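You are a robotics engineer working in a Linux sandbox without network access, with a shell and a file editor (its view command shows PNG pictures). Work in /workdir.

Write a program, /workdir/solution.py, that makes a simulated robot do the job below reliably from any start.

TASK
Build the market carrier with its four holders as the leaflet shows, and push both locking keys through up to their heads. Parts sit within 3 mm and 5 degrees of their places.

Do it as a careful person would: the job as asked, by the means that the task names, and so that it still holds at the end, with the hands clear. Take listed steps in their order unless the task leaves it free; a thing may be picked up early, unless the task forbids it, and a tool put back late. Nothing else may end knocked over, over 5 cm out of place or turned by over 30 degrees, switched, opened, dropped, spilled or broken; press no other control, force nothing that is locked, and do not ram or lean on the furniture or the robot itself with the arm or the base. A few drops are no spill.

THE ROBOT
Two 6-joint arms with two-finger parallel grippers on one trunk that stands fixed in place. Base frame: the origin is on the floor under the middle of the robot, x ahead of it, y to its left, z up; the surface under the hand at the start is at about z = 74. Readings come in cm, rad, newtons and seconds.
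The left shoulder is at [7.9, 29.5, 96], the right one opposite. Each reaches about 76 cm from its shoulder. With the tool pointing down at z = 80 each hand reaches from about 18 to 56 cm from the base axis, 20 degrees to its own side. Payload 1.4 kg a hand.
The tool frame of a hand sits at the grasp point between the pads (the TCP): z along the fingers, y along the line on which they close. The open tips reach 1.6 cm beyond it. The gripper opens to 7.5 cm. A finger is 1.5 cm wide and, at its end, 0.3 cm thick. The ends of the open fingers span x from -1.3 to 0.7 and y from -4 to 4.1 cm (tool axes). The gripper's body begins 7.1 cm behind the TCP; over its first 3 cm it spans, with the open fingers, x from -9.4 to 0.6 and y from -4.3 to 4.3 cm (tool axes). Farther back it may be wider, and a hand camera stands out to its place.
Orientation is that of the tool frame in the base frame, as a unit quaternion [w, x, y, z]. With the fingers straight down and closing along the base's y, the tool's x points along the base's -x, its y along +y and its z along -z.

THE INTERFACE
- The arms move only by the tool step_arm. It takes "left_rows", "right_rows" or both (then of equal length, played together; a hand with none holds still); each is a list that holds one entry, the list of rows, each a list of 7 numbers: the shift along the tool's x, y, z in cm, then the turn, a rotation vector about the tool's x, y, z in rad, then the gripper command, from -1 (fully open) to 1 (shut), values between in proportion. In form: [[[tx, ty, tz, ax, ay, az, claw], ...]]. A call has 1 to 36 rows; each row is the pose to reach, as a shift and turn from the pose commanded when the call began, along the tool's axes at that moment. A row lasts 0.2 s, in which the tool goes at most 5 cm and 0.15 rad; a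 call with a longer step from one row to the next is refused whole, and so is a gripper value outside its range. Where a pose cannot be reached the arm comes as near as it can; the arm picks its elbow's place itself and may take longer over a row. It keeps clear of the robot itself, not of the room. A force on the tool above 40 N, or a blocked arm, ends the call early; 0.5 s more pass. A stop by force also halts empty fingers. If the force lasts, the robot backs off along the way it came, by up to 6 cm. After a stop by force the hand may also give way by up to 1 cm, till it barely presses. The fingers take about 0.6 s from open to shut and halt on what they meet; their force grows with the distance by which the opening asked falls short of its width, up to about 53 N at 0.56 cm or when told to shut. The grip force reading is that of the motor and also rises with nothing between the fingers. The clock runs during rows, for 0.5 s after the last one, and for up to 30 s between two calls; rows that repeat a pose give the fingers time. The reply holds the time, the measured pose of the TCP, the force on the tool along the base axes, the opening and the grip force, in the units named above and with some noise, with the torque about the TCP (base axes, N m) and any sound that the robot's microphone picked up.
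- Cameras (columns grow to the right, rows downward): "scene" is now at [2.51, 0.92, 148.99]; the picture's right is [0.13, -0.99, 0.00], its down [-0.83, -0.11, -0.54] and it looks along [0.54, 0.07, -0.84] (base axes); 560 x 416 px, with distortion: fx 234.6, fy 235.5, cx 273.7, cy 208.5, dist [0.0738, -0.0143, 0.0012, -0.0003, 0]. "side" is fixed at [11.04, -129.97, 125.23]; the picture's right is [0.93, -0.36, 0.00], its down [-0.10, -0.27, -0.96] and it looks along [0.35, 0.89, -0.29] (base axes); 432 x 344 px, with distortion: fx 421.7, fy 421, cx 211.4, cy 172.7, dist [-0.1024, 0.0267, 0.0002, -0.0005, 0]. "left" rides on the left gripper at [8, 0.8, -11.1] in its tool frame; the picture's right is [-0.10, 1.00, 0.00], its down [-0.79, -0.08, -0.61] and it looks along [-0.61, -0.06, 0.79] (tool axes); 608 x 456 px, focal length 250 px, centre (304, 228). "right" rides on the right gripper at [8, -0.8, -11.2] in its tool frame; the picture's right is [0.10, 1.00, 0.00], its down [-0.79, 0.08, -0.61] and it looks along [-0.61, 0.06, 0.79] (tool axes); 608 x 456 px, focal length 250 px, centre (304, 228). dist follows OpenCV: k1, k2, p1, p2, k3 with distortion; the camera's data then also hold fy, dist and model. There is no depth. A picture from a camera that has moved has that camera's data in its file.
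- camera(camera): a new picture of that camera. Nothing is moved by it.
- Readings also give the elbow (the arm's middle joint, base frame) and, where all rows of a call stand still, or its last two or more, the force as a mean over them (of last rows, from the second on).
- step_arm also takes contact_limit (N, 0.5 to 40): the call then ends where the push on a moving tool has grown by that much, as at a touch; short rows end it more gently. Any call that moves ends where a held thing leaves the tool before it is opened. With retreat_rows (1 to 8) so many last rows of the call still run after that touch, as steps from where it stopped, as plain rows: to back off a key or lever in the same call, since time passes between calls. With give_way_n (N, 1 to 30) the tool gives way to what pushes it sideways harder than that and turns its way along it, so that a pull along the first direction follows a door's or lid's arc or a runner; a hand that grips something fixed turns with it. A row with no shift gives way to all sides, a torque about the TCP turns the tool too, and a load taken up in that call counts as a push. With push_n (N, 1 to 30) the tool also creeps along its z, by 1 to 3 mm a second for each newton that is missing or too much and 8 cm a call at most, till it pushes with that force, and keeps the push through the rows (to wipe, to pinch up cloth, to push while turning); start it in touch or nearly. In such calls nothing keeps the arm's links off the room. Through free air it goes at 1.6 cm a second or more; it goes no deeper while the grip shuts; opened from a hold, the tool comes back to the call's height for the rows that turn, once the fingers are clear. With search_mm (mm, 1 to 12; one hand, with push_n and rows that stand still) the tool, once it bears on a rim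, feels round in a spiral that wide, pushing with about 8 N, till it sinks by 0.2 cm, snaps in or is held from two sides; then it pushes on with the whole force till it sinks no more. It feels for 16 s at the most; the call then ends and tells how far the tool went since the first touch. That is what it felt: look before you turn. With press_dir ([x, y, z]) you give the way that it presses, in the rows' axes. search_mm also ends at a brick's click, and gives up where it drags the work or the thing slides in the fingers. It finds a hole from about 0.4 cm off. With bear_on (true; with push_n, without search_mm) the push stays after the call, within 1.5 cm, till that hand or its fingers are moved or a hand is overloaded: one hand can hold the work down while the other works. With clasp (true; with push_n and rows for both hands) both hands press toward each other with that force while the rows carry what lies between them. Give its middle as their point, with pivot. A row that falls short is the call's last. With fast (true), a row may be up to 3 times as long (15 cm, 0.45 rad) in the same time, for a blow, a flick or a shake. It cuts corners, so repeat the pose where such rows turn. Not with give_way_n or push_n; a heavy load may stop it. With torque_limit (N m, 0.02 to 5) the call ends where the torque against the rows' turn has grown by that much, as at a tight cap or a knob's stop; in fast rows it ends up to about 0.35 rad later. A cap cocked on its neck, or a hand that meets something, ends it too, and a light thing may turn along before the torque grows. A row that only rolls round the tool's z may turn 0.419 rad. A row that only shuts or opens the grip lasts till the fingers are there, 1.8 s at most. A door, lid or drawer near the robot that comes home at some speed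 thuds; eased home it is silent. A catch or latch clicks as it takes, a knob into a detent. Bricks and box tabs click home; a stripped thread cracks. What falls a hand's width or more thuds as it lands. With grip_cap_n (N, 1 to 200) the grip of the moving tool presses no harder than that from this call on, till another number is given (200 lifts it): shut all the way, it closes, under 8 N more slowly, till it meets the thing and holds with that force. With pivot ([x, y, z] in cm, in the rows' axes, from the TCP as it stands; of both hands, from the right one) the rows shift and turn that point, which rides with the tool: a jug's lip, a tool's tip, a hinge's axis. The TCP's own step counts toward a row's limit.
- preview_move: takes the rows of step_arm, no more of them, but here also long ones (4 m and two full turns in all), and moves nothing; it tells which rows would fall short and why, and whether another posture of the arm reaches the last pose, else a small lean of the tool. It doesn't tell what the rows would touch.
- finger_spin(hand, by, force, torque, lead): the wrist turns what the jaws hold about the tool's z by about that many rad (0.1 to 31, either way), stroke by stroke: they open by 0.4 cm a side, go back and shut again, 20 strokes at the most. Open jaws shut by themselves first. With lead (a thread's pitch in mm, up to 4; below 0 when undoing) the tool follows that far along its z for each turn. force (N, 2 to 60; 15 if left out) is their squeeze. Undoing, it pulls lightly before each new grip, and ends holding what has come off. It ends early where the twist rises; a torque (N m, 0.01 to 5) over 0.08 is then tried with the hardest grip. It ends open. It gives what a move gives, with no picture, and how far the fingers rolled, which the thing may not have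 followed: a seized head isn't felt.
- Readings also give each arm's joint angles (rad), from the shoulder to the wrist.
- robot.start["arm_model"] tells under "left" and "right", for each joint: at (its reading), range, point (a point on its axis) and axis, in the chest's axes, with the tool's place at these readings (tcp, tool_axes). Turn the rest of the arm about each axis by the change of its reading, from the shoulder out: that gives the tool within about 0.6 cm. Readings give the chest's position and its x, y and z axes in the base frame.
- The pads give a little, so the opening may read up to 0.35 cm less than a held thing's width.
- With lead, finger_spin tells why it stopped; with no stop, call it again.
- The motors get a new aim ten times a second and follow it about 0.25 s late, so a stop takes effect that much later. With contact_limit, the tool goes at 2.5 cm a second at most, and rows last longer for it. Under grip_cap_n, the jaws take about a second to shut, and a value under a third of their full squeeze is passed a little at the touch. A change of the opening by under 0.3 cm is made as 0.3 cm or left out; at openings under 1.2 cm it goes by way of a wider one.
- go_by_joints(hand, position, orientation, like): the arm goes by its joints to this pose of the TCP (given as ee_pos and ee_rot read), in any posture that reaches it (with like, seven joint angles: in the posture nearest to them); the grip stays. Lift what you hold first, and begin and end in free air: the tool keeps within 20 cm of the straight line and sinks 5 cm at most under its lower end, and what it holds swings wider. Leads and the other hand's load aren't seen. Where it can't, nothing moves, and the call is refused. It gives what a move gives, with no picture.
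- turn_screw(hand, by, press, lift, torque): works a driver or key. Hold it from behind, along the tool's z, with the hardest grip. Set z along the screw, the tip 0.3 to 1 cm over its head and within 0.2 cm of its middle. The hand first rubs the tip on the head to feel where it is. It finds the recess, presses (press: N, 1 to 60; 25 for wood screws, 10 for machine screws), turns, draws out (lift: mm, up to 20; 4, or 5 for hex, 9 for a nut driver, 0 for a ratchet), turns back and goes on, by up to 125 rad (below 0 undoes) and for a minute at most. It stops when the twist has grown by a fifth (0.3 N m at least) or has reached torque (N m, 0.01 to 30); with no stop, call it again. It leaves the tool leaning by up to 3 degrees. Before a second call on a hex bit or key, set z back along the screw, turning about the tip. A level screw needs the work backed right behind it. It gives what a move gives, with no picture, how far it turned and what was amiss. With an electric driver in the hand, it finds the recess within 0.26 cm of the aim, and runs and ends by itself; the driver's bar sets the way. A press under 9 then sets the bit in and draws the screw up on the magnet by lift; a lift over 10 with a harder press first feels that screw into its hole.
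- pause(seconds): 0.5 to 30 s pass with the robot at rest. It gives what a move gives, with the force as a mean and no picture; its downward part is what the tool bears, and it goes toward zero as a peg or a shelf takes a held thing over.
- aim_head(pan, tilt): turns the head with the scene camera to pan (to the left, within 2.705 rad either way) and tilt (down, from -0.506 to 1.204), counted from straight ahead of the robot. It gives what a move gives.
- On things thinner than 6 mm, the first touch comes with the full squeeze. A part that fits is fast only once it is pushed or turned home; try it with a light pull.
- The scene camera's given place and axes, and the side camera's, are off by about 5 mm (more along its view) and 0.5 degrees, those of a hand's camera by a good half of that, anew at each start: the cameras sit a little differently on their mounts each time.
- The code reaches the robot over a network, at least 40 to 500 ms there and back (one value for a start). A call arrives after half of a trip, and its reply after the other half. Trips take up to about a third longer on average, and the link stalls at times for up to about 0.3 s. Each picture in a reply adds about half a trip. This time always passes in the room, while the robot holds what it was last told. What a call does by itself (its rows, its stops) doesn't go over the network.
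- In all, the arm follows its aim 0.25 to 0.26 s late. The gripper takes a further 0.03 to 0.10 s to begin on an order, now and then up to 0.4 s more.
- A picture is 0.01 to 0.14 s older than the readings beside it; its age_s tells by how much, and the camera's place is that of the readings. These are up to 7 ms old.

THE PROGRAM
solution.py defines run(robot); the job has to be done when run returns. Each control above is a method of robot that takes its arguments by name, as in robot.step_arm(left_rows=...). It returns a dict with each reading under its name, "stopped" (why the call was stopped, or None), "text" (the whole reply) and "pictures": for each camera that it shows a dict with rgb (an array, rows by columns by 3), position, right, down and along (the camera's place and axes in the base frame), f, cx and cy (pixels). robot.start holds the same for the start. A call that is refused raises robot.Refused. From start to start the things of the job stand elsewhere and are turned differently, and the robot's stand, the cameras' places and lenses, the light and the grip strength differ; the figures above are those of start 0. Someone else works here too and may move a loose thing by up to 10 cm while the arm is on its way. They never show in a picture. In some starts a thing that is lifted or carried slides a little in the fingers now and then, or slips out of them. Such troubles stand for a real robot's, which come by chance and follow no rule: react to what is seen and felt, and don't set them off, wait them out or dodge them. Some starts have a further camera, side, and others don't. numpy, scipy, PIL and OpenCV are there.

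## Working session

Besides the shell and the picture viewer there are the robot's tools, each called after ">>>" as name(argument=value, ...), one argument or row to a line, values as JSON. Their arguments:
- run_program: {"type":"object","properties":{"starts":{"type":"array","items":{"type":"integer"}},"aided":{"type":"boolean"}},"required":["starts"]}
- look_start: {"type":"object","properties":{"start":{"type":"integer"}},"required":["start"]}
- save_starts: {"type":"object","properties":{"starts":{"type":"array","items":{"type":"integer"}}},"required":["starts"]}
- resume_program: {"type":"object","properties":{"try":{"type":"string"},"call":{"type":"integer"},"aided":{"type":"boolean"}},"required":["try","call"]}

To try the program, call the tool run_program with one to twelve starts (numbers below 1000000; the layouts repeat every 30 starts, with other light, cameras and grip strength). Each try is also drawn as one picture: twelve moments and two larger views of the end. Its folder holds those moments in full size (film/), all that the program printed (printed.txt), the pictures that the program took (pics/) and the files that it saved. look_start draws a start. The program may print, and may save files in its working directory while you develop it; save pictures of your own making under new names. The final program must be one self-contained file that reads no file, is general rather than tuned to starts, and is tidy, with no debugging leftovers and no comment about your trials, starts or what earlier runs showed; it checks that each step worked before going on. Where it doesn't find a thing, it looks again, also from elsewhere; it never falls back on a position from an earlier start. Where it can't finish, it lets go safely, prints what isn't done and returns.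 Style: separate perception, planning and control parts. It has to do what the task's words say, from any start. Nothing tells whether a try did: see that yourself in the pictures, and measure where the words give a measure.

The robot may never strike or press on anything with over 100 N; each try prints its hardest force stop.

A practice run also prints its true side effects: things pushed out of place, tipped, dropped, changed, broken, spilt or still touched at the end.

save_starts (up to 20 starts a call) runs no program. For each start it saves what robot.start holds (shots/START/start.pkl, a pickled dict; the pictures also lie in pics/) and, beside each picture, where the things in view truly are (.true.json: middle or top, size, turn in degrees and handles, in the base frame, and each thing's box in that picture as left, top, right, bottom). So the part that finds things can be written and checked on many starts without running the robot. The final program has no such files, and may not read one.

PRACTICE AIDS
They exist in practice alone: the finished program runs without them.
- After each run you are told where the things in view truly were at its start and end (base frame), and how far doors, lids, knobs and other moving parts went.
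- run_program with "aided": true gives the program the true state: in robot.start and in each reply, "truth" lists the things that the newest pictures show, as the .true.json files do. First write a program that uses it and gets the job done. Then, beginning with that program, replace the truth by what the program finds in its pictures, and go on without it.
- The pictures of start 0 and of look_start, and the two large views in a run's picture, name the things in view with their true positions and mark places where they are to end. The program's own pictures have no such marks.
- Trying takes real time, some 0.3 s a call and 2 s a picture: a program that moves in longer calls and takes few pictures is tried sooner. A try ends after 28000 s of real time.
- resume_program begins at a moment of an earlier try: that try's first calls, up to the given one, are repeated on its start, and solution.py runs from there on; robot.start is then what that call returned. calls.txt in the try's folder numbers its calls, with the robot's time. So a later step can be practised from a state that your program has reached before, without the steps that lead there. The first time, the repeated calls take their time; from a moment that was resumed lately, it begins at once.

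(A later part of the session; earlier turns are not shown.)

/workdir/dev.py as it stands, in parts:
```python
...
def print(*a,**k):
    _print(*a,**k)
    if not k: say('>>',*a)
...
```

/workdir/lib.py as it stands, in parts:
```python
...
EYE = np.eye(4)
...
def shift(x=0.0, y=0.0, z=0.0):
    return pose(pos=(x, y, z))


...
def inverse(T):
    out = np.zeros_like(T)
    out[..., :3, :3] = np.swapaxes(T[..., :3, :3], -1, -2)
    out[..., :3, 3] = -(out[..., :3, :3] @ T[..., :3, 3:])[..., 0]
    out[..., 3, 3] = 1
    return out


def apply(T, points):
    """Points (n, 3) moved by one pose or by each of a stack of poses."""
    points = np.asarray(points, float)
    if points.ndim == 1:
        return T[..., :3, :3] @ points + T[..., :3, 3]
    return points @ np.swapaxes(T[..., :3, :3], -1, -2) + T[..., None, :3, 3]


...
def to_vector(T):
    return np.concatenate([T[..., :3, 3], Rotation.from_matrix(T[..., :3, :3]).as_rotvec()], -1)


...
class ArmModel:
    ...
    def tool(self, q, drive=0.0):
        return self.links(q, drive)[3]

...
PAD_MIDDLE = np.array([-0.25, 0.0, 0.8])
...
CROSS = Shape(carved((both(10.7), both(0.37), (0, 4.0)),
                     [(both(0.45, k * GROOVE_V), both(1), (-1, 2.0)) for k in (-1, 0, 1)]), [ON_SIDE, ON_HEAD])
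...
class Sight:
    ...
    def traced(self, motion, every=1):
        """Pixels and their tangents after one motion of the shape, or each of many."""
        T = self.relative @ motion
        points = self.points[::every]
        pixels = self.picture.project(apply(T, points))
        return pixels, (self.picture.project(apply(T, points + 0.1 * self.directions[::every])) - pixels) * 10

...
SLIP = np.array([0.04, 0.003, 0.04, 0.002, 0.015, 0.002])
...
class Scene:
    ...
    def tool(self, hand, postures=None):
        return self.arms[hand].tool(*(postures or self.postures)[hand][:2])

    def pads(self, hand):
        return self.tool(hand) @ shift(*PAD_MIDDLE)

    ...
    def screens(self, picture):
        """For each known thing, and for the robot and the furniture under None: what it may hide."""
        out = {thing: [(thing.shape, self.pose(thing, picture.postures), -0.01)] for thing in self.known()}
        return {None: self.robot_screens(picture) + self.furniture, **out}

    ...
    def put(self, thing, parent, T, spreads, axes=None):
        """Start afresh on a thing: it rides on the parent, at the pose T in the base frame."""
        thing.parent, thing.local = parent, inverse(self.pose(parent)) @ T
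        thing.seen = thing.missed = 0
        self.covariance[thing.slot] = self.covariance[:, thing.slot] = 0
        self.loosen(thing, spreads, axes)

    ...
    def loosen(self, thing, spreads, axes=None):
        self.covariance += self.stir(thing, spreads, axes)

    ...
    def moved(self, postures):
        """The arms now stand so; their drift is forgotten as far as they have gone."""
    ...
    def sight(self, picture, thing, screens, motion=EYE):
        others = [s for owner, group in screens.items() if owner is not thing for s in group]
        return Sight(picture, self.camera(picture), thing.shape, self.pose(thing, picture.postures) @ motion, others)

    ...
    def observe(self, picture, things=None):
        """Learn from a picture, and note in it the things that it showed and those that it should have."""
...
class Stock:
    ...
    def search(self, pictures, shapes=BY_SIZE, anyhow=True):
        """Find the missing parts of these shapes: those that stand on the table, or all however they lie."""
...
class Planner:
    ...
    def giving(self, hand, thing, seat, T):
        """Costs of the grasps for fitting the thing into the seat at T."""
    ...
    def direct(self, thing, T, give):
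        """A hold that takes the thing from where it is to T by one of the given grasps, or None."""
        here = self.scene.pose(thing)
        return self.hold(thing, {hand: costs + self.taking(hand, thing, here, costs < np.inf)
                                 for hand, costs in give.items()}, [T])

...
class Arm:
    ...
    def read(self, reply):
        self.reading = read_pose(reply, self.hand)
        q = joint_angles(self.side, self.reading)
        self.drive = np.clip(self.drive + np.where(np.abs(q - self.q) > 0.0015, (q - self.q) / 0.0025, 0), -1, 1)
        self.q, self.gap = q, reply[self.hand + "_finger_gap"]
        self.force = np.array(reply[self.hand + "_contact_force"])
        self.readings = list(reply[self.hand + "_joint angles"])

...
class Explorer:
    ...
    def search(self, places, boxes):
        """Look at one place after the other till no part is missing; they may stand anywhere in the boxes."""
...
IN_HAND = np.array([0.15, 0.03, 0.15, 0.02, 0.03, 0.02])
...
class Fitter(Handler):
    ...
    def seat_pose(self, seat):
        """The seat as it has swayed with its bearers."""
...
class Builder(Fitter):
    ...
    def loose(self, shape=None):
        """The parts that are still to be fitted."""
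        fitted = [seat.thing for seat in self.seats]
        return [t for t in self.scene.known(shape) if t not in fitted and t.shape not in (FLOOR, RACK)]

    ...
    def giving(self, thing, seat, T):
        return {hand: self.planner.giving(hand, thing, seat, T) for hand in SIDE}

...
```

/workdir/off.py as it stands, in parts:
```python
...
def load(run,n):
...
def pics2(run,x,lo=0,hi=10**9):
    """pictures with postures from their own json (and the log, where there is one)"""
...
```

>>> run_program(
  starts=[160,161,162,163,164,165,166,167,169,170,171,172],
)

```text
start 160: the program ran to its end; ended at 1695 s after 1070 calls; force stops 0; side effects: none; picture: runs/051_start160/film.png
truly, at the start (base frame, cm): carrier floor middle [53.5, 4.4, 74.9], turned 93.0 degrees; long divider middle [49.2, -14.2, 77.4], turned -1.0 degrees; long divider middle [49.1, -18.4, 77.4], turned -1.0 degrees; long divider middle [49.1, -22.6, 77.4], turned -1.0 degrees; cross divider middle [49.0, -26.8, 77.0], turned -1.0 degrees; carrier upright middle [27.4, -22.0, 85.3], turned -146.0 degrees; locking key middle [31.9, 31.7, 74.9], turned -107.0 degrees; carrier upright middle [51.8, -41.8, 85.3], turned -26.0 degrees; locking key middle [37.8, -7.8, 74.9], turned 125.0 degrees; handle bar middle [30.7, 4.4, 74.8], turned -83.0 degrees; stall card middle [34.3, -20.2, 77.9], turned -91.0 degrees; seat block middle [29.5, 43.8, 75.6], turned 37.0 degrees; market holder middle [45.6, 41.4, 81.9], turned -4.0 degrees; seat block middle [68.6, 33.8, 75.6], turned -101.0 degrees; market holder middle [42.2, 28.8, 81.9], turned 1.0 degrees; seat block middle [37.9, 54.4, 75.6], turned 60.0 degrees
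truly, at the end (base frame, cm): carrier floor middle [47.4, 4.2, 74.9], turned 93.0 degrees; long divider middle [56.8, 4.7, 77.4], turned -87.0 degrees; long divider middle [47.4, 4.2, 77.4], turned 93.0 degrees; long divider middle [38.0, 3.7, 77.4], turned 93.0 degrees; cross divider middle [47.4, 4.2, 77.8], turned 3.0 degrees; carrier upright middle [46.8, 16.0, 85.8], turned -87.0 degrees; locking key middle [46.8, 15.7, 96.1], turned 93.0 degrees; carrier upright middle [48.0, -7.6, 85.8], turned 93.0 degrees; locking key middle [48.0, -7.3, 96.1], turned -87.0 degrees; handle bar middle [47.3, 4.1, 94.4], turned -87.0 degrees; stall card middle [47.3, 4.1, 96.7], turned -88.0 degrees; seat block middle [52.6, -1.1, 76.4], turned 93.0 degrees; market holder middle [42.6, -1.5, 83.7], turned 3.0 degrees; seat block middle [42.7, -1.6, 76.4], turned -87.0 degrees; market holder middle [51.9, 10.1, 83.7], turned 3.0 degrees; seat block middle [52.1, 10.1, 76.4], turned -87.0 degrees
Mishap: a thing was not where it had been
Mishap: a long divider stands askew

start 161: the program ran to its end; ended at 1656 s after 1039 calls; force stops 0; side effects: none; picture: runs/051_start161/film.png
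truly, at the start (base frame, cm): carrier floor middle [57.2, -6.4, 74.9], turned -90.0 degrees; long divider middle [54.8, -24.3, 77.4], turned 0.0 degrees; long divider middle [54.8, -28.5, 77.4], turned 0.0 degrees; long divider middle [54.8, -32.7, 77.4], turned 0.0 degrees; cross divider middle [54.8, -36.9, 77.0], turned 0.0 degrees; carrier upright middle [34.9, -32.8, 85.3], turned 151.0 degrees; locking key middle [34.5, 5.6, 74.9], turned -158.0 degrees; carrier upright middle [69.8, -33.5, 85.3], turned 166.0 degrees; locking key middle [41.0, 15.2, 74.9], turned -78.0 degrees; handle bar middle [41.2, -3.7, 74.8], turned -92.0 degrees; stall card middle [40.0, -30.6, 77.9], turned -90.0 degrees; seat block middle [39.3, 31.0, 75.6], turned 42.0 degrees; market holder middle [51.7, 31.9, 81.9], turned 0.0 degrees; market holder middle [53.0, 14.6, 81.9], turned -2.0 degrees; seat block middle [43.6, 22.5, 75.6], turned -22.0 degrees; market holder middle [65.3, 18.6, 81.9], turned 15.0 degrees
truly, at the end (base frame, cm): carrier floor middle [46.3, -7.0, 74.9], turned -92.0 degrees; long divider middle [55.7, -7.3, 77.4], turned 88.0 degrees; long divider middle [36.9, -6.6, 77.4], turned 88.0 degrees; long divider middle [46.3, -7.0, 77.4], turned 88.0 degrees; cross divider middle [46.3, -7.0, 77.8], turned -2.0 degrees; carrier upright middle [46.6, 4.8, 85.8], turned 88.0 degrees; locking key middle [46.6, 4.5, 96.2], turned 88.0 degrees; carrier upright middle [45.8, -18.8, 85.8], turned -92.0 degrees; locking key middle [45.9, -18.5, 96.1], turned -92.0 degrees; handle bar middle [46.2, -7.0, 94.4], turned -92.0 degrees; stall card middle [46.3, -7.0, 96.7], turned -91.0 degrees; seat block middle [51.4, -1.5, 76.4], turned 88.0 degrees; market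 holder middle [51.3, -1.4, 83.7], turned -1.0 degrees; seat block middle [41.4, -1.2, 76.4], turned 88.0 degrees; market holder middle [51.0, -12.7, 83.7], turned -2.0 degrees; seat block middle [41.1, -12.4, 76.4], turned -92.0 degrees
Not in place: a long divider

start 162: the program ran to its end; ended at 1414 s after 862 calls; force stops 0; side effects: none; picture: runs/051_start162/film.png
truly, at the start (base frame, cm): carrier floor middle [46.0, 5.8, 74.9], turned -90.0 degrees; long divider middle [43.4, -12.0, 77.4], turned 0.0 degrees; long divider middle [43.4, -16.2, 77.4], turned 0.0 degrees; long divider middle [43.4, -20.4, 77.4], turned 0.0 degrees; cross divider middle [43.5, -24.6, 77.0], turned 0.0 degrees; carrier upright middle [36.4, -37.9, 85.3], turned -81.0 degrees; locking key middle [27.1, 42.3, 74.9], turned 162.0 degrees; carrier upright middle [58.2, -38.4, 85.3], turned -146.0 degrees; locking key middle [23.0, -12.4, 74.9], turned -53.0 degrees; handle bar middle [30.6, 6.5, 74.8], turned -90.0 degrees; stall card middle [28.6, -18.4, 77.9], turned -90.0 degrees; seat block middle [31.2, 54.1, 75.6], turned 29.0 degrees; market holder middle [39.0, 40.9, 81.9], turned 6.0 degrees; seat block middle [23.9, 22.7, 75.6], turned -121.0 degrees; market holder middle [41.7, 29.1, 81.9], turned 0.0 degrees; seat block middle [49.1, 47.0, 75.6], turned 119.0 degrees
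truly, at the end (base frame, cm): carrier floor middle [46.0, 5.7, 74.9], turned -90.0 degrees; long divider middle [55.5, 5.7, 77.4], turned -90.0 degrees; long divider middle [46.1, 5.7, 77.4], turned 90.0 degrees; long divider middle [36.6, 5.6, 77.4], turned 90.0 degrees; cross divider middle [46.0, 5.6, 77.8], turned 0.0 degrees; carrier upright middle [46.1, -6.1, 85.8], turned 90.0 degrees; locking key middle [46.0, 17.2, 96.1], turned 90.0 degrees; carrier upright middle [46.0, 17.5, 85.8], turned -90.0 degrees; locking key middle [46.1, -5.8, 96.2], turned -90.0 degrees; handle bar middle [46.0, 5.7, 94.4], turned 90.0 degrees; stall card middle [45.9, 5.7, 96.7], turned -90.0 degrees; seat block middle [51.0, 0.1, 76.4], turned -90.0 degrees; market holder middle [51.0, 0.1, 83.7], turned -1.0 degrees; seat block middle [51.0, 11.3, 76.4], turned 90.0 degrees; market holder middle [50.8, 11.3, 83.7], turned 0.0 degrees; seat block middle [41.0, 11.3, 76.4], turned 90.0 degrees
Mishap: a thing was not where it had been

start 163: the program ran to its end; ended at 1745 s after 991 calls; force stops 0; side effects: none; picture: runs/051_start163/film.png
truly, at the start (base frame, cm): carrier floor middle [51.2, 1.5, 74.9], turned -92.0 degrees; long divider middle [45.1, -19.5, 77.4], turned -5.0 degrees; long divider middle [44.7, -23.7, 77.4], turned -5.0 degrees; long divider middle [44.3, -27.8, 77.4], turned -5.0 degrees; cross divider middle [43.9, -32.0, 77.0], turned -5.0 degrees; carrier upright middle [64.4, -41.2, 85.3], turned -46.0 degrees; locking key middle [29.2, -8.7, 74.9], turned -150.0 degrees; carrier upright middle [45.0, -45.2, 85.3], turned -27.0 degrees; locking key middle [29.9, 0.1, 74.9], turned 32.0 degrees; handle bar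 middle [35.6, 1.5, 74.8], turned -90.0 degrees; stall card middle [29.7, -24.4, 77.9], turned -95.0 degrees; seat block middle [30.0, 20.0, 75.6], turned -177.0 degrees; market holder middle [46.6, 37.4, 81.9], turned -112.0 degrees; seat block middle [36.1, 49.4, 75.6], turned 119.0 degrees; market holder middle [45.7, 22.7, 81.9], turned -108.0 degrees; seat block middle [34.3, 37.7, 75.6], turned -154.0 degrees
truly, at the end (base frame, cm): carrier floor middle [45.6, -0.4, 74.9], turned -94.0 degrees; long divider middle [55.0, -1.0, 77.4], turned 86.0 degrees; long divider middle [45.6, -0.5, 77.4], turned 86.0 degrees; long divider middle [36.2, 0.2, 77.4], turned 86.0 degrees; cross divider middle [45.5, -0.5, 77.8], turned -4.0 degrees; carrier upright middle [44.8, -12.2, 85.8], turned 86.0 degrees; locking key middle [44.8, -11.9, 96.1], turned -94.0 degrees; carrier upright middle [46.4, 11.4, 85.8], turned 86.0 degrees; locking key middle [46.3, 11.0, 96.2], turned 86.0 degrees; handle bar middle [45.6, -0.4, 94.4], turned -94.0 degrees; stall card middle [45.6, -0.4, 96.7], turned -94.0 degrees; seat block middle [50.2, -6.4, 76.4], turned 86.0 degrees; market holder middle [50.8, 4.8, 83.7], turned 176.0 degrees; seat block middle [50.9, 4.8, 76.4], turned 86.0 degrees; market holder middle [50.0, -6.4, 83.7], turned 176.0 degrees; seat block middle [41.0, 5.5, 76.4], turned -95.0 degrees
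Mishap: a thing was not where it had been
Mishap: a pose is out of the right arm's reach

start 164: the simulator could not run this start; take another

start 165: the program ran to its end; ended at 1784 s after 920 calls; force stops 0; side effects: none; picture: runs/051_start165/film.png
truly, at the start (base frame, cm): carrier floor middle [50.0, 2.4, 74.9], turned -89.0 degrees; long divider middle [43.3, -22.4, 77.4], turned 2.0 degrees; long divider middle [43.5, -26.6, 77.4], turned 2.0 degrees; long divider middle [43.6, -30.8, 77.4], turned 2.0 degrees; cross divider middle [43.7, -35.0, 77.0], turned 2.0 degrees; carrier upright middle [28.4, -13.1, 85.3], turned -35.0 degrees; locking key middle [28.8, 18.9, 74.9], turned 112.0 degrees; carrier upright middle [65.6, -33.3, 85.3], turned -20.0 degrees; locking key middle [28.7, -5.1, 74.9], turned 75.0 degrees; handle bar middle [34.8, 1.4, 74.8], turned -87.0 degrees; stall card middle [28.7, -29.2, 77.9], turned -88.0 degrees; seat block middle [34.7, 27.4, 75.6], turned -89.0 degrees; market holder middle [48.0, 37.1, 81.9], turned 4.0 degrees; seat block middle [35.4, 50.0, 75.6], turned -87.0 degrees; market holder middle [47.2, 24.5, 81.9], turned -18.0 degrees; seat block middle [46.2, 49.2, 75.6], turned 111.0 degrees
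truly, at the end (base frame, cm): carrier floor middle [46.5, 0.8, 74.9], turned -91.0 degrees; long divider middle [55.9, 0.6, 77.4], turned 89.0 degrees; long divider middle [46.5, 0.8, 77.4], turned 89.0 degrees; long divider middle [37.2, 1.1, 77.4], turned 89.0 degrees; cross divider middle [46.5, 0.8, 77.8], turned -1.0 degrees; carrier upright middle [46.8, 12.6, 85.8], turned -91.0 degrees; locking key middle [46.8, 12.3, 96.1], turned 89.0 degrees; carrier upright middle [46.3, -11.0, 85.8], turned 89.0 degrees; locking key middle [46.3, -10.7, 96.2], turned -91.0 degrees; handle bar middle [46.5, 0.9, 94.4], turned -91.0 degrees; stall card middle [46.6, 0.8, 96.7], turned -91.0 degrees; seat block middle [41.6, 6.5, 76.4], turned -92.0 degrees; market holder middle [51.3, -4.8, 83.7], turned -2.0 degrees; seat block middle [41.4, -4.7, 76.4], turned 89.0 degrees; market holder middle [51.5, 6.3, 83.7], turned -1.0 degrees; seat block middle [51.6, 6.3, 76.4], turned 89.0 degrees

start 166: the program ran to its end; ended at 2075 s after 1030 calls; force stops 0; side effects: none; picture: runs/051_start166/film.png
truly, at the start (base frame, cm): carrier floor middle [50.8, 5.8, 74.9], turned -90.0 degrees; long divider middle [43.4, -15.8, 77.4], turned 6.0 degrees; long divider middle [43.9, -20.0, 77.4], turned 6.0 degrees; long divider middle [44.3, -24.2, 77.4], turned 6.0 degrees; cross divider middle [44.8, -28.3, 77.0], turned 6.0 degrees; carrier upright middle [66.3, -3.7, 74.7], turned -62.0 degrees; locking key middle [36.3, 34.0, 74.9], turned 1.0 degrees; carrier upright middle [67.2, -21.3, 85.3], turned -36.0 degrees; locking key middle [29.0, 24.5, 74.9], turned -23.0 degrees; handle bar middle [33.8, 6.6, 74.8], turned -82.0 degrees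; stall card middle [29.3, -23.7, 77.9], turned -84.0 degrees; seat block middle [38.6, 28.6, 75.6], turned 94.0 degrees; market holder middle [51.3, 42.4, 81.9], turned -8.0 degrees; seat block middle [39.3, 40.0, 75.6], turned -91.0 degrees; market holder middle [48.0, 27.3, 81.9], turned 2.0 degrees; seat block middle [33.0, 50.8, 75.6], turned 128.0 degrees
truly, at the end (base frame, cm): carrier floor middle [45.5, 4.3, 74.9], turned -90.0 degrees; long divider middle [54.9, 4.1, 77.4], turned -90.0 degrees; long divider middle [45.5, 4.2, 77.4], turned 90.0 degrees; long divider middle [36.1, 4.3, 77.4], turned 90.0 degrees; cross divider middle [45.5, 4.2, 77.8], turned 0.0 degrees; carrier upright middle [45.4, -7.6, 85.8], turned -90.0 degrees; locking key middle [45.6, 15.7, 96.1], turned 90.0 degrees; carrier upright middle [45.6, 16.0, 85.8], turned -90.0 degrees; locking key middle [45.4, -7.3, 96.2], turned -90.0 degrees; handle bar middle [45.4, 4.2, 94.4], turned -90.0 degrees; stall card middle [45.4, 4.2, 96.7], turned -91.0 degrees; seat block middle [40.5, 9.9, 76.4], turned 89.0 degrees; market holder middle [50.3, -1.4, 83.7], turned -1.0 degrees; seat block middle [40.5, -1.3, 76.4], turned -91.0 degrees; market holder middle [50.4, 9.7, 83.7], turned 0.0 degrees; seat block middle [50.5, 9.8, 76.4], turned 90.0 degrees

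start 167: the program ran to its end; ended at 2002 s after 1070 calls; force stops 0; side effects: none; picture: runs/051_start167/film.png
truly, at the start (base frame, cm): carrier floor middle [55.4, -3.0, 74.9], turned -91.0 degrees; long divider middle [54.7, -22.7, 77.4], turned 2.0 degrees; long divider middle [54.8, -26.9, 77.4], turned 2.0 degrees; long divider middle [54.9, -31.1, 77.4], turned 2.0 degrees; cross divider middle [55.1, -35.3, 77.0], turned 2.0 degrees; carrier upright middle [70.4, -38.3, 85.3], turned -173.0 degrees; locking key middle [34.1, 0.0, 74.9], turned 136.0 degrees; carrier upright middle [46.5, -48.5, 85.3], turned -96.0 degrees; locking key middle [33.9, -11.8, 74.9], turned 2.0 degrees; handle bar middle [40.8, -1.7, 74.8], turned -90.0 degrees; stall card middle [40.0, -29.4, 77.9], turned -88.0 degrees; seat block middle [46.3, 46.1, 75.6], turned 66.0 degrees; market holder middle [51.6, 33.5, 81.9], turned 18.0 degrees; seat block middle [38.6, 18.6, 75.6], turned -133.0 degrees; market holder middle [49.6, 18.5, 81.9], turned 177.0 degrees; market holder middle [62.3, 20.7, 81.9], turned -11.0 degrees
truly, at the end (base frame, cm): carrier floor middle [46.5, -2.4, 74.9], turned -94.0 degrees; long divider middle [55.9, -3.1, 77.4], turned 86.0 degrees; long divider middle [46.5, -2.5, 77.4], turned 86.0 degrees; long divider middle [37.2, -1.8, 77.4], turned 86.0 degrees; cross divider middle [46.6, -2.5, 77.8], turned -4.0 degrees; carrier upright middle [45.7, -14.1, 85.8], turned -94.0 degrees; locking key middle [45.7, -13.8, 96.2], turned -94.0 degrees; carrier upright middle [47.3, 9.4, 85.8], turned -94.0 degrees; locking key middle [47.3, 9.1, 96.1], turned 86.0 degrees; handle bar middle [46.5, -2.3, 94.4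], turned -94.0 degrees; stall card middle [46.5, -2.2, 96.7], turned -94.0 degrees; seat block middle [41.2, -7.6, 76.4], turned -94.0 degrees; market holder middle [51.0, -8.1, 83.7], turned -4.0 degrees; seat block middle [51.1, -8.3, 76.4], turned -94.0 degrees; market holder middle [51.8, 2.9, 83.7], turned 176.0 degrees; seat block middle [41.9, 3.5, 76.4], turned -94.0 degrees

start 169: the program ran to its end; ended at 1498 s after 967 calls; force stops 0; side effects: none; picture: runs/051_start169/film.png
truly, at the start (base frame, cm): carrier floor middle [53.4, 6.1, 74.9], turned -94.0 degrees; long divider middle [49.8, -14.3, 77.4], turned 0.0 degrees; long divider middle [49.8, -18.5, 77.4], turned 0.0 degrees; long divider middle [49.8, -22.7, 77.4], turned 0.0 degrees; cross divider middle [49.8, -26.9, 77.0], turned 0.0 degrees; carrier upright middle [63.7, -24.6, 85.3], turned 3.0 degrees; locking key middle [37.3, 39.5, 74.9], turned 88.0 degrees; carrier upright middle [67.6, -19.2, 85.3], turned 30.0 degrees; locking key middle [28.6, -7.7, 74.9], turned -4.0 degrees; handle bar middle [36.5, 6.1, 74.8], turned -97.0 degrees; stall card middle [35.0, -20.6, 77.9], turned -90.0 degrees; seat block middle [28.4, 18.0, 75.6], turned 163.0 degrees; market holder middle [46.9, 46.4, 81.9], turned 160.0 degrees; seat block middle [33.6, 26.8, 75.6], turned 108.0 degrees; market holder middle [45.1, 33.0, 81.9], turned 3.0 degrees; seat block middle [34.6, 47.4, 75.6], turned 170.0 degrees
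truly, at the end (base frame, cm): carrier floor middle [46.4, 5.3, 74.9], turned -94.0 degrees; long divider middle [55.7, 4.7, 77.4], turned 86.0 degrees; long divider middle [46.4, 5.4, 77.4], turned 86.0 degrees; long divider middle [37.0, 6.1, 77.4], turned 86.0 degrees; cross divider middle [46.3, 5.4, 77.8], turned -4.0 degrees; carrier upright middle [45.4, -6.4, 85.8], turned 86.0 degrees; locking key middle [45.5, -6.1, 96.1], turned -94.0 degrees; carrier upright middle [47.3, 17.1, 85.8], turned 86.0 degrees; locking key middle [47.2, 16.8, 96.2], turned 86.0 degrees; handle bar middle [46.3, 5.3, 94.4], turned -94.0 degrees; stall card middle [46.3, 5.4, 96.7], turned -95.0 degrees; seat block middle [50.9, -0.6, 76.4], turned 85.0 degrees; market holder middle [40.9, 0.3, 83.7], turned -4.0 degrees; seat block middle [51.8, 10.5, 76.4], turned -94.0 degrees; market holder middle [50.8, -0.6, 83.7], turned -5.0 degrees; seat block middle [40.9, 0.2, 76.4], turned 85.0 degrees
Mishap: the stall card has not stayed in its seat

start 170: the program ran to its end; ended at 806 s after 440 calls; force stops 0; side effects: cr cross is still touched; picture: runs/051_start170/film.png
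truly, at the start (base frame, cm): carrier floor middle [55.7, 7.3, 74.9], turned -93.0 degrees; long divider middle [54.8, -14.3, 77.4], turned 0.0 degrees; long divider middle [54.8, -18.5, 77.4], turned 0.0 degrees; long divider middle [54.8, -22.7, 77.4], turned 0.0 degrees; cross divider middle [54.8, -26.9, 77.0], turned 0.0 degrees; carrier upright middle [69.2, -23.6, 85.3], turned -39.0 degrees; locking key middle [34.5, 12.0, 74.9], turned 119.0 degrees; carrier upright middle [72.4, -17.2, 85.3], turned 96.0 degrees; locking key middle [33.5, -14.1, 74.9], turned -117.0 degrees; handle bar middle [40.3, 7.8, 74.8], turned -88.0 degrees; stall card middle [40.0, -20.6, 77.9], turned -90.0 degrees; seat block middle [63.2, 38.8, 75.6], turned -174.0 degrees; market holder middle [49.4, 51.6, 81.9], turned -48.0 degrees; seat block middle [35.0, 50.3, 75.6], turned -103.0 degrees; market holder middle [52.8, 28.1, 81.9], turned -4.0 degrees; seat block middle [36.1, 39.0, 75.6], turned -70.0 degrees
truly, at the end (base frame, cm): carrier floor middle [46.1, 4.6, 74.9], turned -92.0 degrees; long divider middle [55.5, 4.2, 77.4], turned 88.0 degrees; long divider middle [36.7, 5.0, 77.4], turned 88.0 degrees; long divider middle [46.1, 4.6, 77.4], turned 88.0 degrees; cross divider middle [38.4, -30.0, 116.1], turned 3.0 degrees; carrier upright middle [69.2, -23.6, 85.3], turned -39.0 degrees; locking key middle [55.4, 43.5, 74.9], turned 127.0 degrees; carrier upright middle [72.4, -17.2, 85.3], turned 96.0 degrees; locking key middle [33.5, -14.1, 74.9], turned -117.0 degrees; handle bar middle [45.3, -42.9, 74.8], turned -170.0 degrees; stall card middle [39.9, -20.6, 77.9], turned -90.0 degrees; seat block middle [41.3, 10.4, 76.4], turned 88.0 degrees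; market holder middle [49.4, 51.6, 81.9], turned -48.0 degrees; seat block middle [50.9, -1.2, 76.4], turned -93.0 degrees; market holder middle [52.8, 28.1, 81.9], turned -4.0 degrees; seat block middle [51.3, 10.0, 76.4], turned 88.0 degrees
Mishap: the cross divider's seat is out of reach
Mishap: there is no place to put the cross divider down
Mishap: there is no place to put the cross divider down
Mishap: there is no place to put the cross divider down
Mishap: there is no place to put the cross divider down
Mishap: there is no place to put the cross divider down
Mishap: there is no place to put the cross divider down
Mishap: there is no place to put the cross divider down
Mishap: there is no place to put the cross divider down
Not finished: there is no place to put the cross divider down. Still to be fitted: cross divider, holder, holder, holder, holder, upright, upright, handle bar, locking key, locking key, stall card.

start 171: the program ran to its end; ended at 1639 s after 908 calls; force stops 0; side effects: none; picture: runs/051_start171/film.png
truly, at the start (base frame, cm): carrier floor middle [50.9, 3.3, 74.9], turned -94.0 degrees; long divider middle [50.3, -16.8, 77.4], turned 0.0 degrees; long divider middle [50.3, -21.0, 77.4], turned 0.0 degrees; long divider middle [50.3, -25.2, 77.4], turned 0.0 degrees; cross divider middle [50.4, -29.4, 77.0], turned 0.0 degrees; carrier upright middle [27.5, -13.4, 85.3], turned 49.0 degrees; locking key middle [28.7, 17.9, 74.9], turned 14.0 degrees; carrier upright middle [30.4, -31.0, 85.3], turned -167.0 degrees; locking key middle [29.4, -4.2, 74.9], turned -132.0 degrees; handle bar middle [35.6, 1.5, 74.8], turned -90.0 degrees; stall card middle [35.5, -23.2, 77.9], turned -90.0 degrees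; seat block middle [38.5, 25.6, 75.6], turned -103.0 degrees; market holder middle [48.5, 44.6, 81.9], turned -91.0 degrees; seat block middle [38.3, 35.6, 75.6], turned 69.0 degrees; market holder middle [47.0, 26.4, 81.9], turned -2.0 degrees; seat block middle [32.9, 47.5, 75.6], turned 87.0 degrees
truly, at the end (base frame, cm): carrier floor middle [45.9, 2.0, 74.9], turned -94.0 degrees; long divider middle [55.3, 1.4, 77.4], turned 86.0 degrees; long divider middle [45.9, 2.0, 77.4], turned 86.0 degrees; long divider middle [36.5, 2.6, 77.4], turned 86.0 degrees; cross divider middle [45.9, 2.0, 77.8], turned -4.0 degrees; carrier upright middle [46.6, 13.8, 85.8], turned 86.0 degrees; locking key middle [46.5, 13.5, 96.1], turned 86.0 degrees; carrier upright middle [45.1, -9.7, 85.8], turned -94.0 degrees; locking key middle [45.1, -9.4, 96.2], turned -93.0 degrees; handle bar middle [45.8, 2.1, 94.4], turned -93.0 degrees; stall card middle [45.8, 2.2, 96.7], turned -93.0 degrees; seat block middle [41.2, 8.0, 76.4], turned -94.0 degrees; market holder middle [40.5, -3.1, 83.7], turned 177.0 degrees; market holder middle [50.3, -3.9, 83.7], turned -4.0 degrees; seat block middle [51.2, 7.4, 76.4], turned 86.0 degrees; market holder middle [51.0, 7.4, 83.7], turned -3.0 degrees
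Mishap: a thing was not where it had been

start 172: the program ran to its end; ended at 1089 s after 519 calls; force stops 0; side effects: none; picture: runs/051_start172/film.png
truly, at the start (base frame, cm): carrier floor middle [46.0, 1.3, 74.9], turned -90.0 degrees; long divider middle [47.5, -17.7, 77.4], turned -1.0 degrees; long divider middle [47.4, -21.9, 77.4], turned -1.0 degrees; long divider middle [47.3, -26.1, 77.4], turned -1.0 degrees; cross divider middle [47.2, -30.3, 77.0], turned -1.0 degrees; carrier upright middle [49.7, -46.1, 85.3], turned -178.0 degrees; locking key middle [25.8, 13.6, 74.9], turned 91.0 degrees; carrier upright middle [39.0, -42.9, 85.3], turned 127.0 degrees; locking key middle [24.8, -13.2, 74.9], turned 88.0 degrees; handle bar middle [30.6, 1.5, 74.8], turned -90.0 degrees; stall card middle [32.5, -23.7, 77.9], turned -91.0 degrees; seat block middle [23.1, 28.6, 75.6], turned 115.0 degrees; market holder middle [31.6, 47.4, 81.9], turned 117.0 degrees; seat block middle [38.0, 36.0, 75.6], turned -113.0 degrees; market holder middle [40.2, 25.2, 81.9], turned 3.0 degrees; seat block middle [48.7, 46.5, 75.6], turned -87.0 degrees
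truly, at the end (base frame, cm): carrier floor middle [46.0, 1.3, 74.9], turned -90.0 degrees; long divider middle [55.4, 1.2, 77.4], turned 90.0 degrees; long divider middle [46.0, 1.2, 77.4], turned 90.0 degrees; long divider middle [36.6, 1.2, 77.4], turned 90.0 degrees; cross divider middle [47.2, -29.8, 77.7], turned -1.0 degrees; carrier upright middle [49.7, -46.1, 85.3], turned -178.0 degrees; locking key middle [25.8, 13.6, 74.9], turned 91.0 degrees; carrier upright middle [39.0, -42.9, 85.3], turned 127.0 degrees; locking key middle [24.8, -13.2, 74.9], turned 88.0 degrees; handle bar middle [30.6, 1.5, 74.8], turned -90.0 degrees; stall card middle [32.6, -23.3, 77.9], turned -91.0 degrees; seat block middle [50.9, 6.8, 76.4], turned -90.0 degrees; market holder middle [31.6, 47.4, 81.9], turned 117.0 degrees; seat block middle [41.0, 6.9, 76.4], turned 90.0 degrees; market holder middle [40.2, 25.2, 81.9], turned 3.0 degrees; seat block middle [40.9, -4.3, 76.4], turned 90.0 degrees
Mishap: a thing was not where it had been
Mishap: the right arm was stopped
Mishap: the fingers missed the cross divider
Mishap: a thing was not where it had been
Mishap: no way to take the cross divider
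Mishap: no way to take the cross divider
Mishap: no way to take the cross divider
Mishap: no way to take the cross divider
Mishap: no way to take the cross divider
Mishap: no way to take the cross divider
Not finished: no way to take the cross divider. Still to be fitted: cross divider, holder, holder, holder, holder, upright, upright, handle bar, locking key, locking key, stall card.
```

```bash
cd /workdir; for s in 170 172 161; do echo $s; ls runs/051_start$s; ls runs/051_start$s/pics/*.png | sed 's#.*/##' | sort -n | tail -22 | tr '\n' ' '; echo; done; tail -32 runs/051_start170/calls.txt | tr '\n' ';'; cat mont.py
```

```text
170
calls.txt
film
film.png
pics
printed.txt
solution.py
426_right.png 427_scene.png 429_right.png 430_left.png 432_right.png 433_left.png 440_right.png 441_left.png 445_right.png 446_left.png 449_scene.png 451_right.png 452_scene.png 454_right.png 455_scene.png 461_right.png 463_right.png 464_scene.png 465_right.png 466_scene.png 468_right.png 469_scene.png 
172
calls.txt
film
film.png
pics
printed.txt
solution.py
511_scene.png 513_right.png 515_right.png 517_right.png 519_right.png 521_right.png 523_right.png 525_right.png 527_right.png 529_right.png 532_right.png 534_right.png 536_right.png 538_right.png 540_right.png 542_right.png 544_right.png 546_scene.png 547_scene.png 548_scene.png 549_scene.png 550_scene.png 
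161
calls.txt
film
film.png
pics
printed.txt
solution.py
1007_scene.png 1014_right.png 1016_right.png 1017_scene.png 1019_right.png 1020_scene.png 1022_right.png 1023_left.png 1025_right.png 1026_left.png 1032_right.png 1033_left.png 1037_right.png 1038_left.png 1044_right.png 1045_left.png 1051_right.png 1052_left.png 1056_left.png 1058_left.png 1061_right.png 1064_right.png 
409 743.1 s step_arm;410 743.2 s camera;411 743.7 s camera;412 745.0 s step_arm;413 746.7 s step_arm;414 748.8 s step_arm;415 749.0 s camera;416 749.4 s camera;417 753.9 s step_arm;418 758.6 s step_arm;419 758.8 s camera;420 762.7 s step_arm;421 762.9 s camera;422 763.3 s camera;423 765.6 s step_arm;424 765.8 s camera;425 766.2 s camera;426 767.5 s step_arm;427 769.8 s step_arm;428 770.9 s step_arm;429 772.6 s step_arm;430 774.7 s step_arm;431 774.9 s camera;432 781.0 s step_arm;433 781.2 s camera;434 781.7 s camera;435 782.1 s camera;436 782.7 s camera;437 785.6 s step_arm;438 785.8 s camera;439 786.4 s camera;440 806.1 s step_arm;import sys,cv2,numpy as np
out=sys.argv[1]; cols=int(sys.argv[2]); w=int(sys.argv[3]); ims=[]
for f in sys.argv[4:]:
    im=cv2.imread(f); im=cv2.resize(im,(w,int(w*0.75)),interpolation=cv2.INTER_AREA); cv2.putText(im,f[-16:],(4,14),0,.45,(0,255,255),1); ims.append(im)
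while len(ims)%cols: ims.append(ims[0]*0)
cv2.imwrite(out,np.vstack([np.hstack(ims[i:i+cols]) for i in range(0,len(ims),cols)]))
```

```bash
cd /workdir && d=runs/051_start170/pics; python3 mont.py v.jpg 3 500 $d/451_right.png $d/454_right.png $d/461_right.png $d/463_right.png $d/465_right.png $d/468_right.png; d=runs/051_start172/pics; ls $d/*.png | sed 's#.*/##' | sort -n | tail -75 | head -55 | tr '\n' ' '
```

```text
396_right.png 398_right.png 399_scene.png 401_right.png 402_scene.png 404_right.png 405_left.png 407_right.png 408_left.png 412_right.png 413_left.png 417_right.png 418_left.png 421_scene.png 423_right.png 424_scene.png 426_right.png 427_scene.png 432_right.png 436_scene.png 439_right.png 441_right.png 443_right.png 445_right.png 447_right.png 449_right.png 451_right.png 454_right.png 456_scene.png 457_scene.png 459_right.png 460_scene.png 462_right.png 463_scene.png 474_scene.png 475_scene.png 477_right.png 478_scene.png 479_scene.png 481_right.png 483_right.png 485_right.png 487_right.png 489_right.png 491_right.png 493_right.png 495_right.png 497_scene.png 498_scene.png 500_right.png 501_scene.png 503_right.png 504_scene.png 511_scene.png 513_right.png 
```

View /workdir/v.jpg

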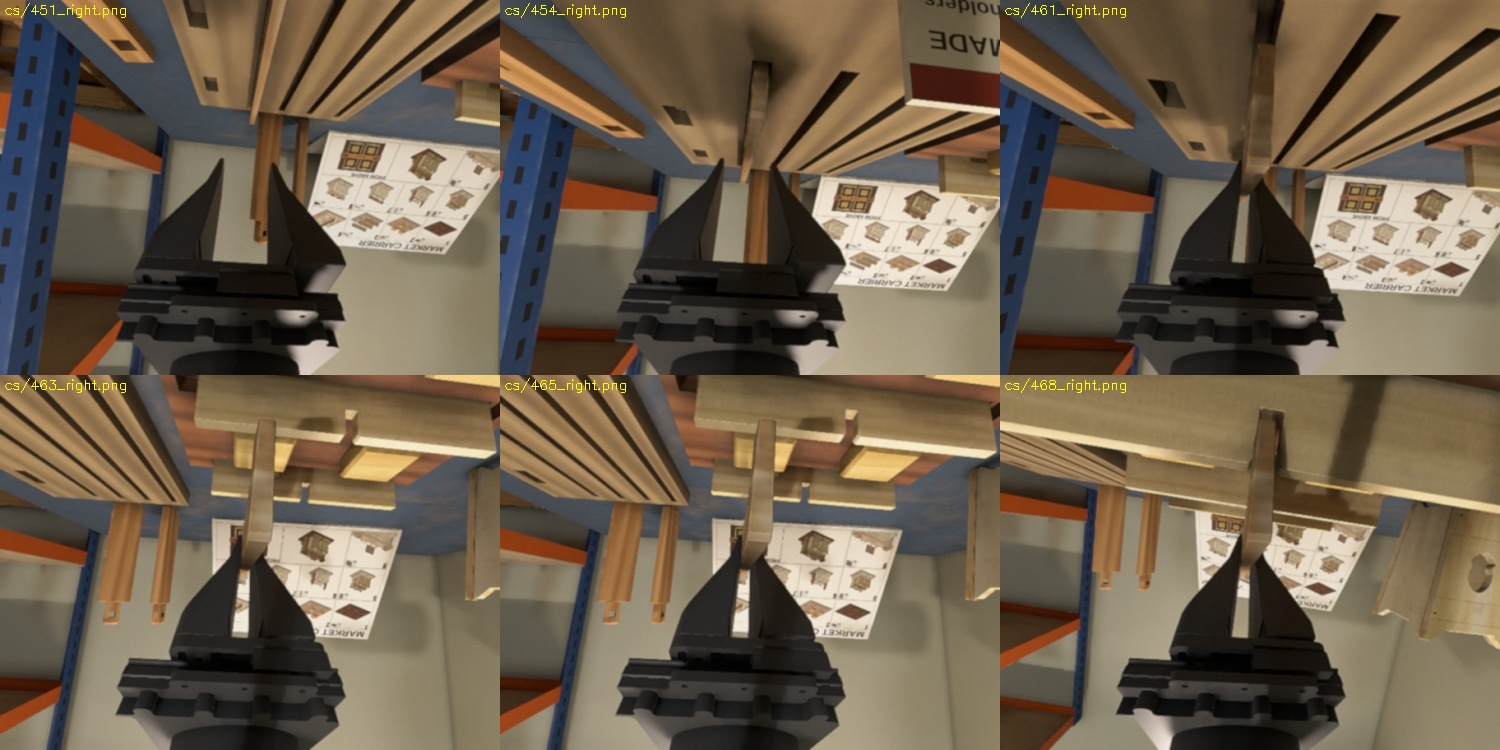

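```bash
cd /workdir && ls runs/051_start170/film; sed -n '/def ranked_ways/,/def lookouts/p' src/e2_planner.py; python3 - <<'E'
import cv2,numpy as np
d='runs/051_start170/pics/'
ims=[]
for n in ('455','464','466','469'):
    im=cv2.imread(d+n+'_scene.png'); h,w=im.shape[:2]; print(w,h)
    c=im[int(h*.25):int(h*.7),int(w*.35):int(w*.8)]; ims.append(cv2.resize(c,(700,520),interpolation=cv2.INTER_CUBIC))
cv2.imwrite('v.jpg',np.vstack([np.hstack(ims[:2]),np.hstack(ims[2:])]))
E
```

```text
00_0s.png
01_104s.png
02_229s.png
03_366s.png
04_451s.png
05_518s.png
06_579s.png
07_638s.png
08_694s.png
09_719s.png
10_766s.png
11_806s.png
    def ranked_ways(self, hold, seat, T):
        """The ways into the seat at T that are in reach, the roomiest first."""
        space, rated = self.space(hold.hand, hold.width, [hold.thing], PARKED), []
        for way in seat.ways():
            q = space.model.solve(T @ np.array([stop.pose for stop in way]) @ inverse(hold.thing.local))
            room, margin = space.gaps(q, 1.0, False).min(), limit_margin(q).min()
            if margin > 0.04 and room > -0.5:
                rated.append((min(room, 5 * margin), way))
        if not rated:
            raise Trouble(f"the {hold.thing.name}'s seat is out of reach")
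        return [way for _, way in sorted(rated, key=lambda item: -item[0])]

    def lookouts(self, hold, T, others):
560 416
560 416
560 416
560 416
```

View /workdir/runs/051_start170/film.png

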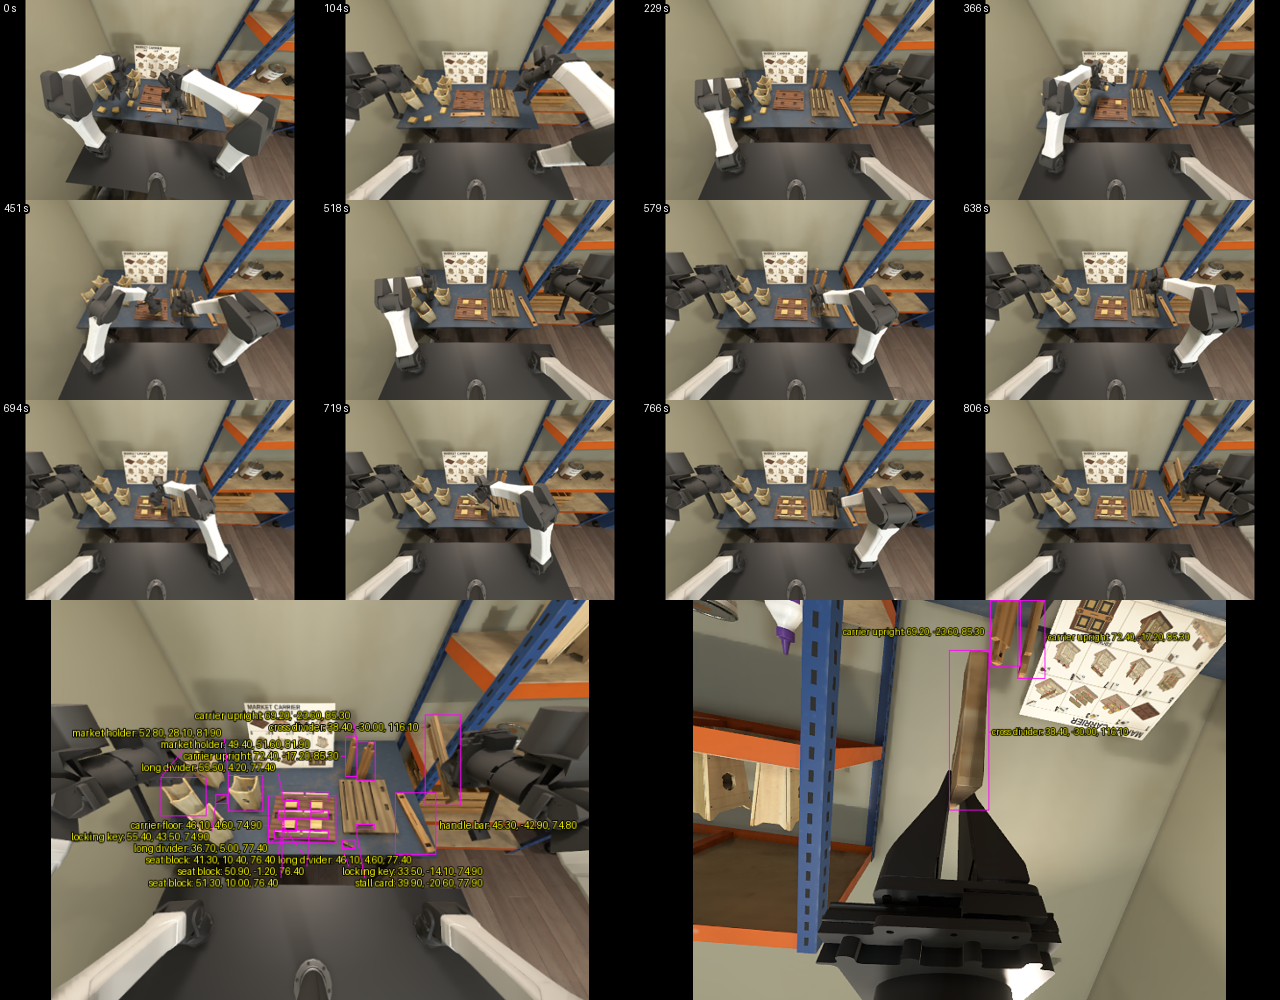

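```bash
cd /workdir && grep "REACH.*cross" runs/049_start140/trace.txt; grep -n "def at_rest" -A14 src/c0_shape.py; grep -n "^SLIP" src/*.py; cat > q42.py <<'E'
from off import *
import re
n=int(re.search(r'REACH #(\d+) t\d+ cross',open('runs/049_start140/trace.txt').read()).group(1))
x=load('049_start140',n); p=x.planner; sc=x.scene
th=x.loose(CROSS)[0]; seat=x.seats[7]; T=x.seat_pose(seat)
h=p.direct(th,T,x.giving(th,seat,T)); print(h.hand,h.cost,apply(h.grasp,PAD_MIDDLE),(T@h.grasp)[:3,2])
ps=[q for q in pics2('051_start170',x,428,440) if q.camera=='right']
sc.moved(ps[0].postures)
sc.put(th,'right',sc.tool('right')@inverse(h.grasp),IN_HAND,sc.pads('right'))
ims=[]
for q,k in zip(ps,(1,1,25,1)):
    sc.moved(q.postures); sc.loosen(th,k*SLIP,sc.pads('right')); sc.observe(q,[th])
    v=to_vector(inverse(shift(*PAD_MIDDLE))@th.local@h.grasp@shift(*PAD_MIDDLE))
    print(q.n,th in q.fits and (q.fits[th].hits,q.fits[th].count),v[:3]*10,np.degrees(v[3:]))
    im=cv2.resize(q.rgb[:,:,::-1],None,fx=2,fy=2)
    for u in sc.sight(q,th,sc.screens(q)).traced(EYE)[0]: cv2.circle(im,tuple(np.int32(u*2)),1,(0,255,0),-1)
    ims.append(im[:600,480:800])
cv2.imwrite('v.jpg',np.hstack(ims))
E
python3 q42.py
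```

```text
REACH #428 t776 cross divider [ 51.4 -27.2  78.4] right c1.00 w0.7 [2.6 0.  3. ] z [ 0.7 -0.  -0.7]
src/d1_scene.py:11:SLIP = np.array([0.04, 0.003, 0.04, 0.002, 0.015, 0.002])
right 0.9986080117294452 [2.6 0.  3. ] [ 0.71 -0.03 -0.71]
431 False [-0.  0. -0.] [-0.  0.  0.]
433 (np.float64(28.382424258476362), 53) [-0.14  0.08 -0.04] [-0.72  0.18  0.34]
435 (np.float64(43.07456419901142), 61) [-6.72 -0.09 12.69] [-2.07 35.69  0.19]
438 (np.float64(14.684868766316427), 21) [-37.04  -0.33   8.47] [-2.33 22.69  0.31]
```

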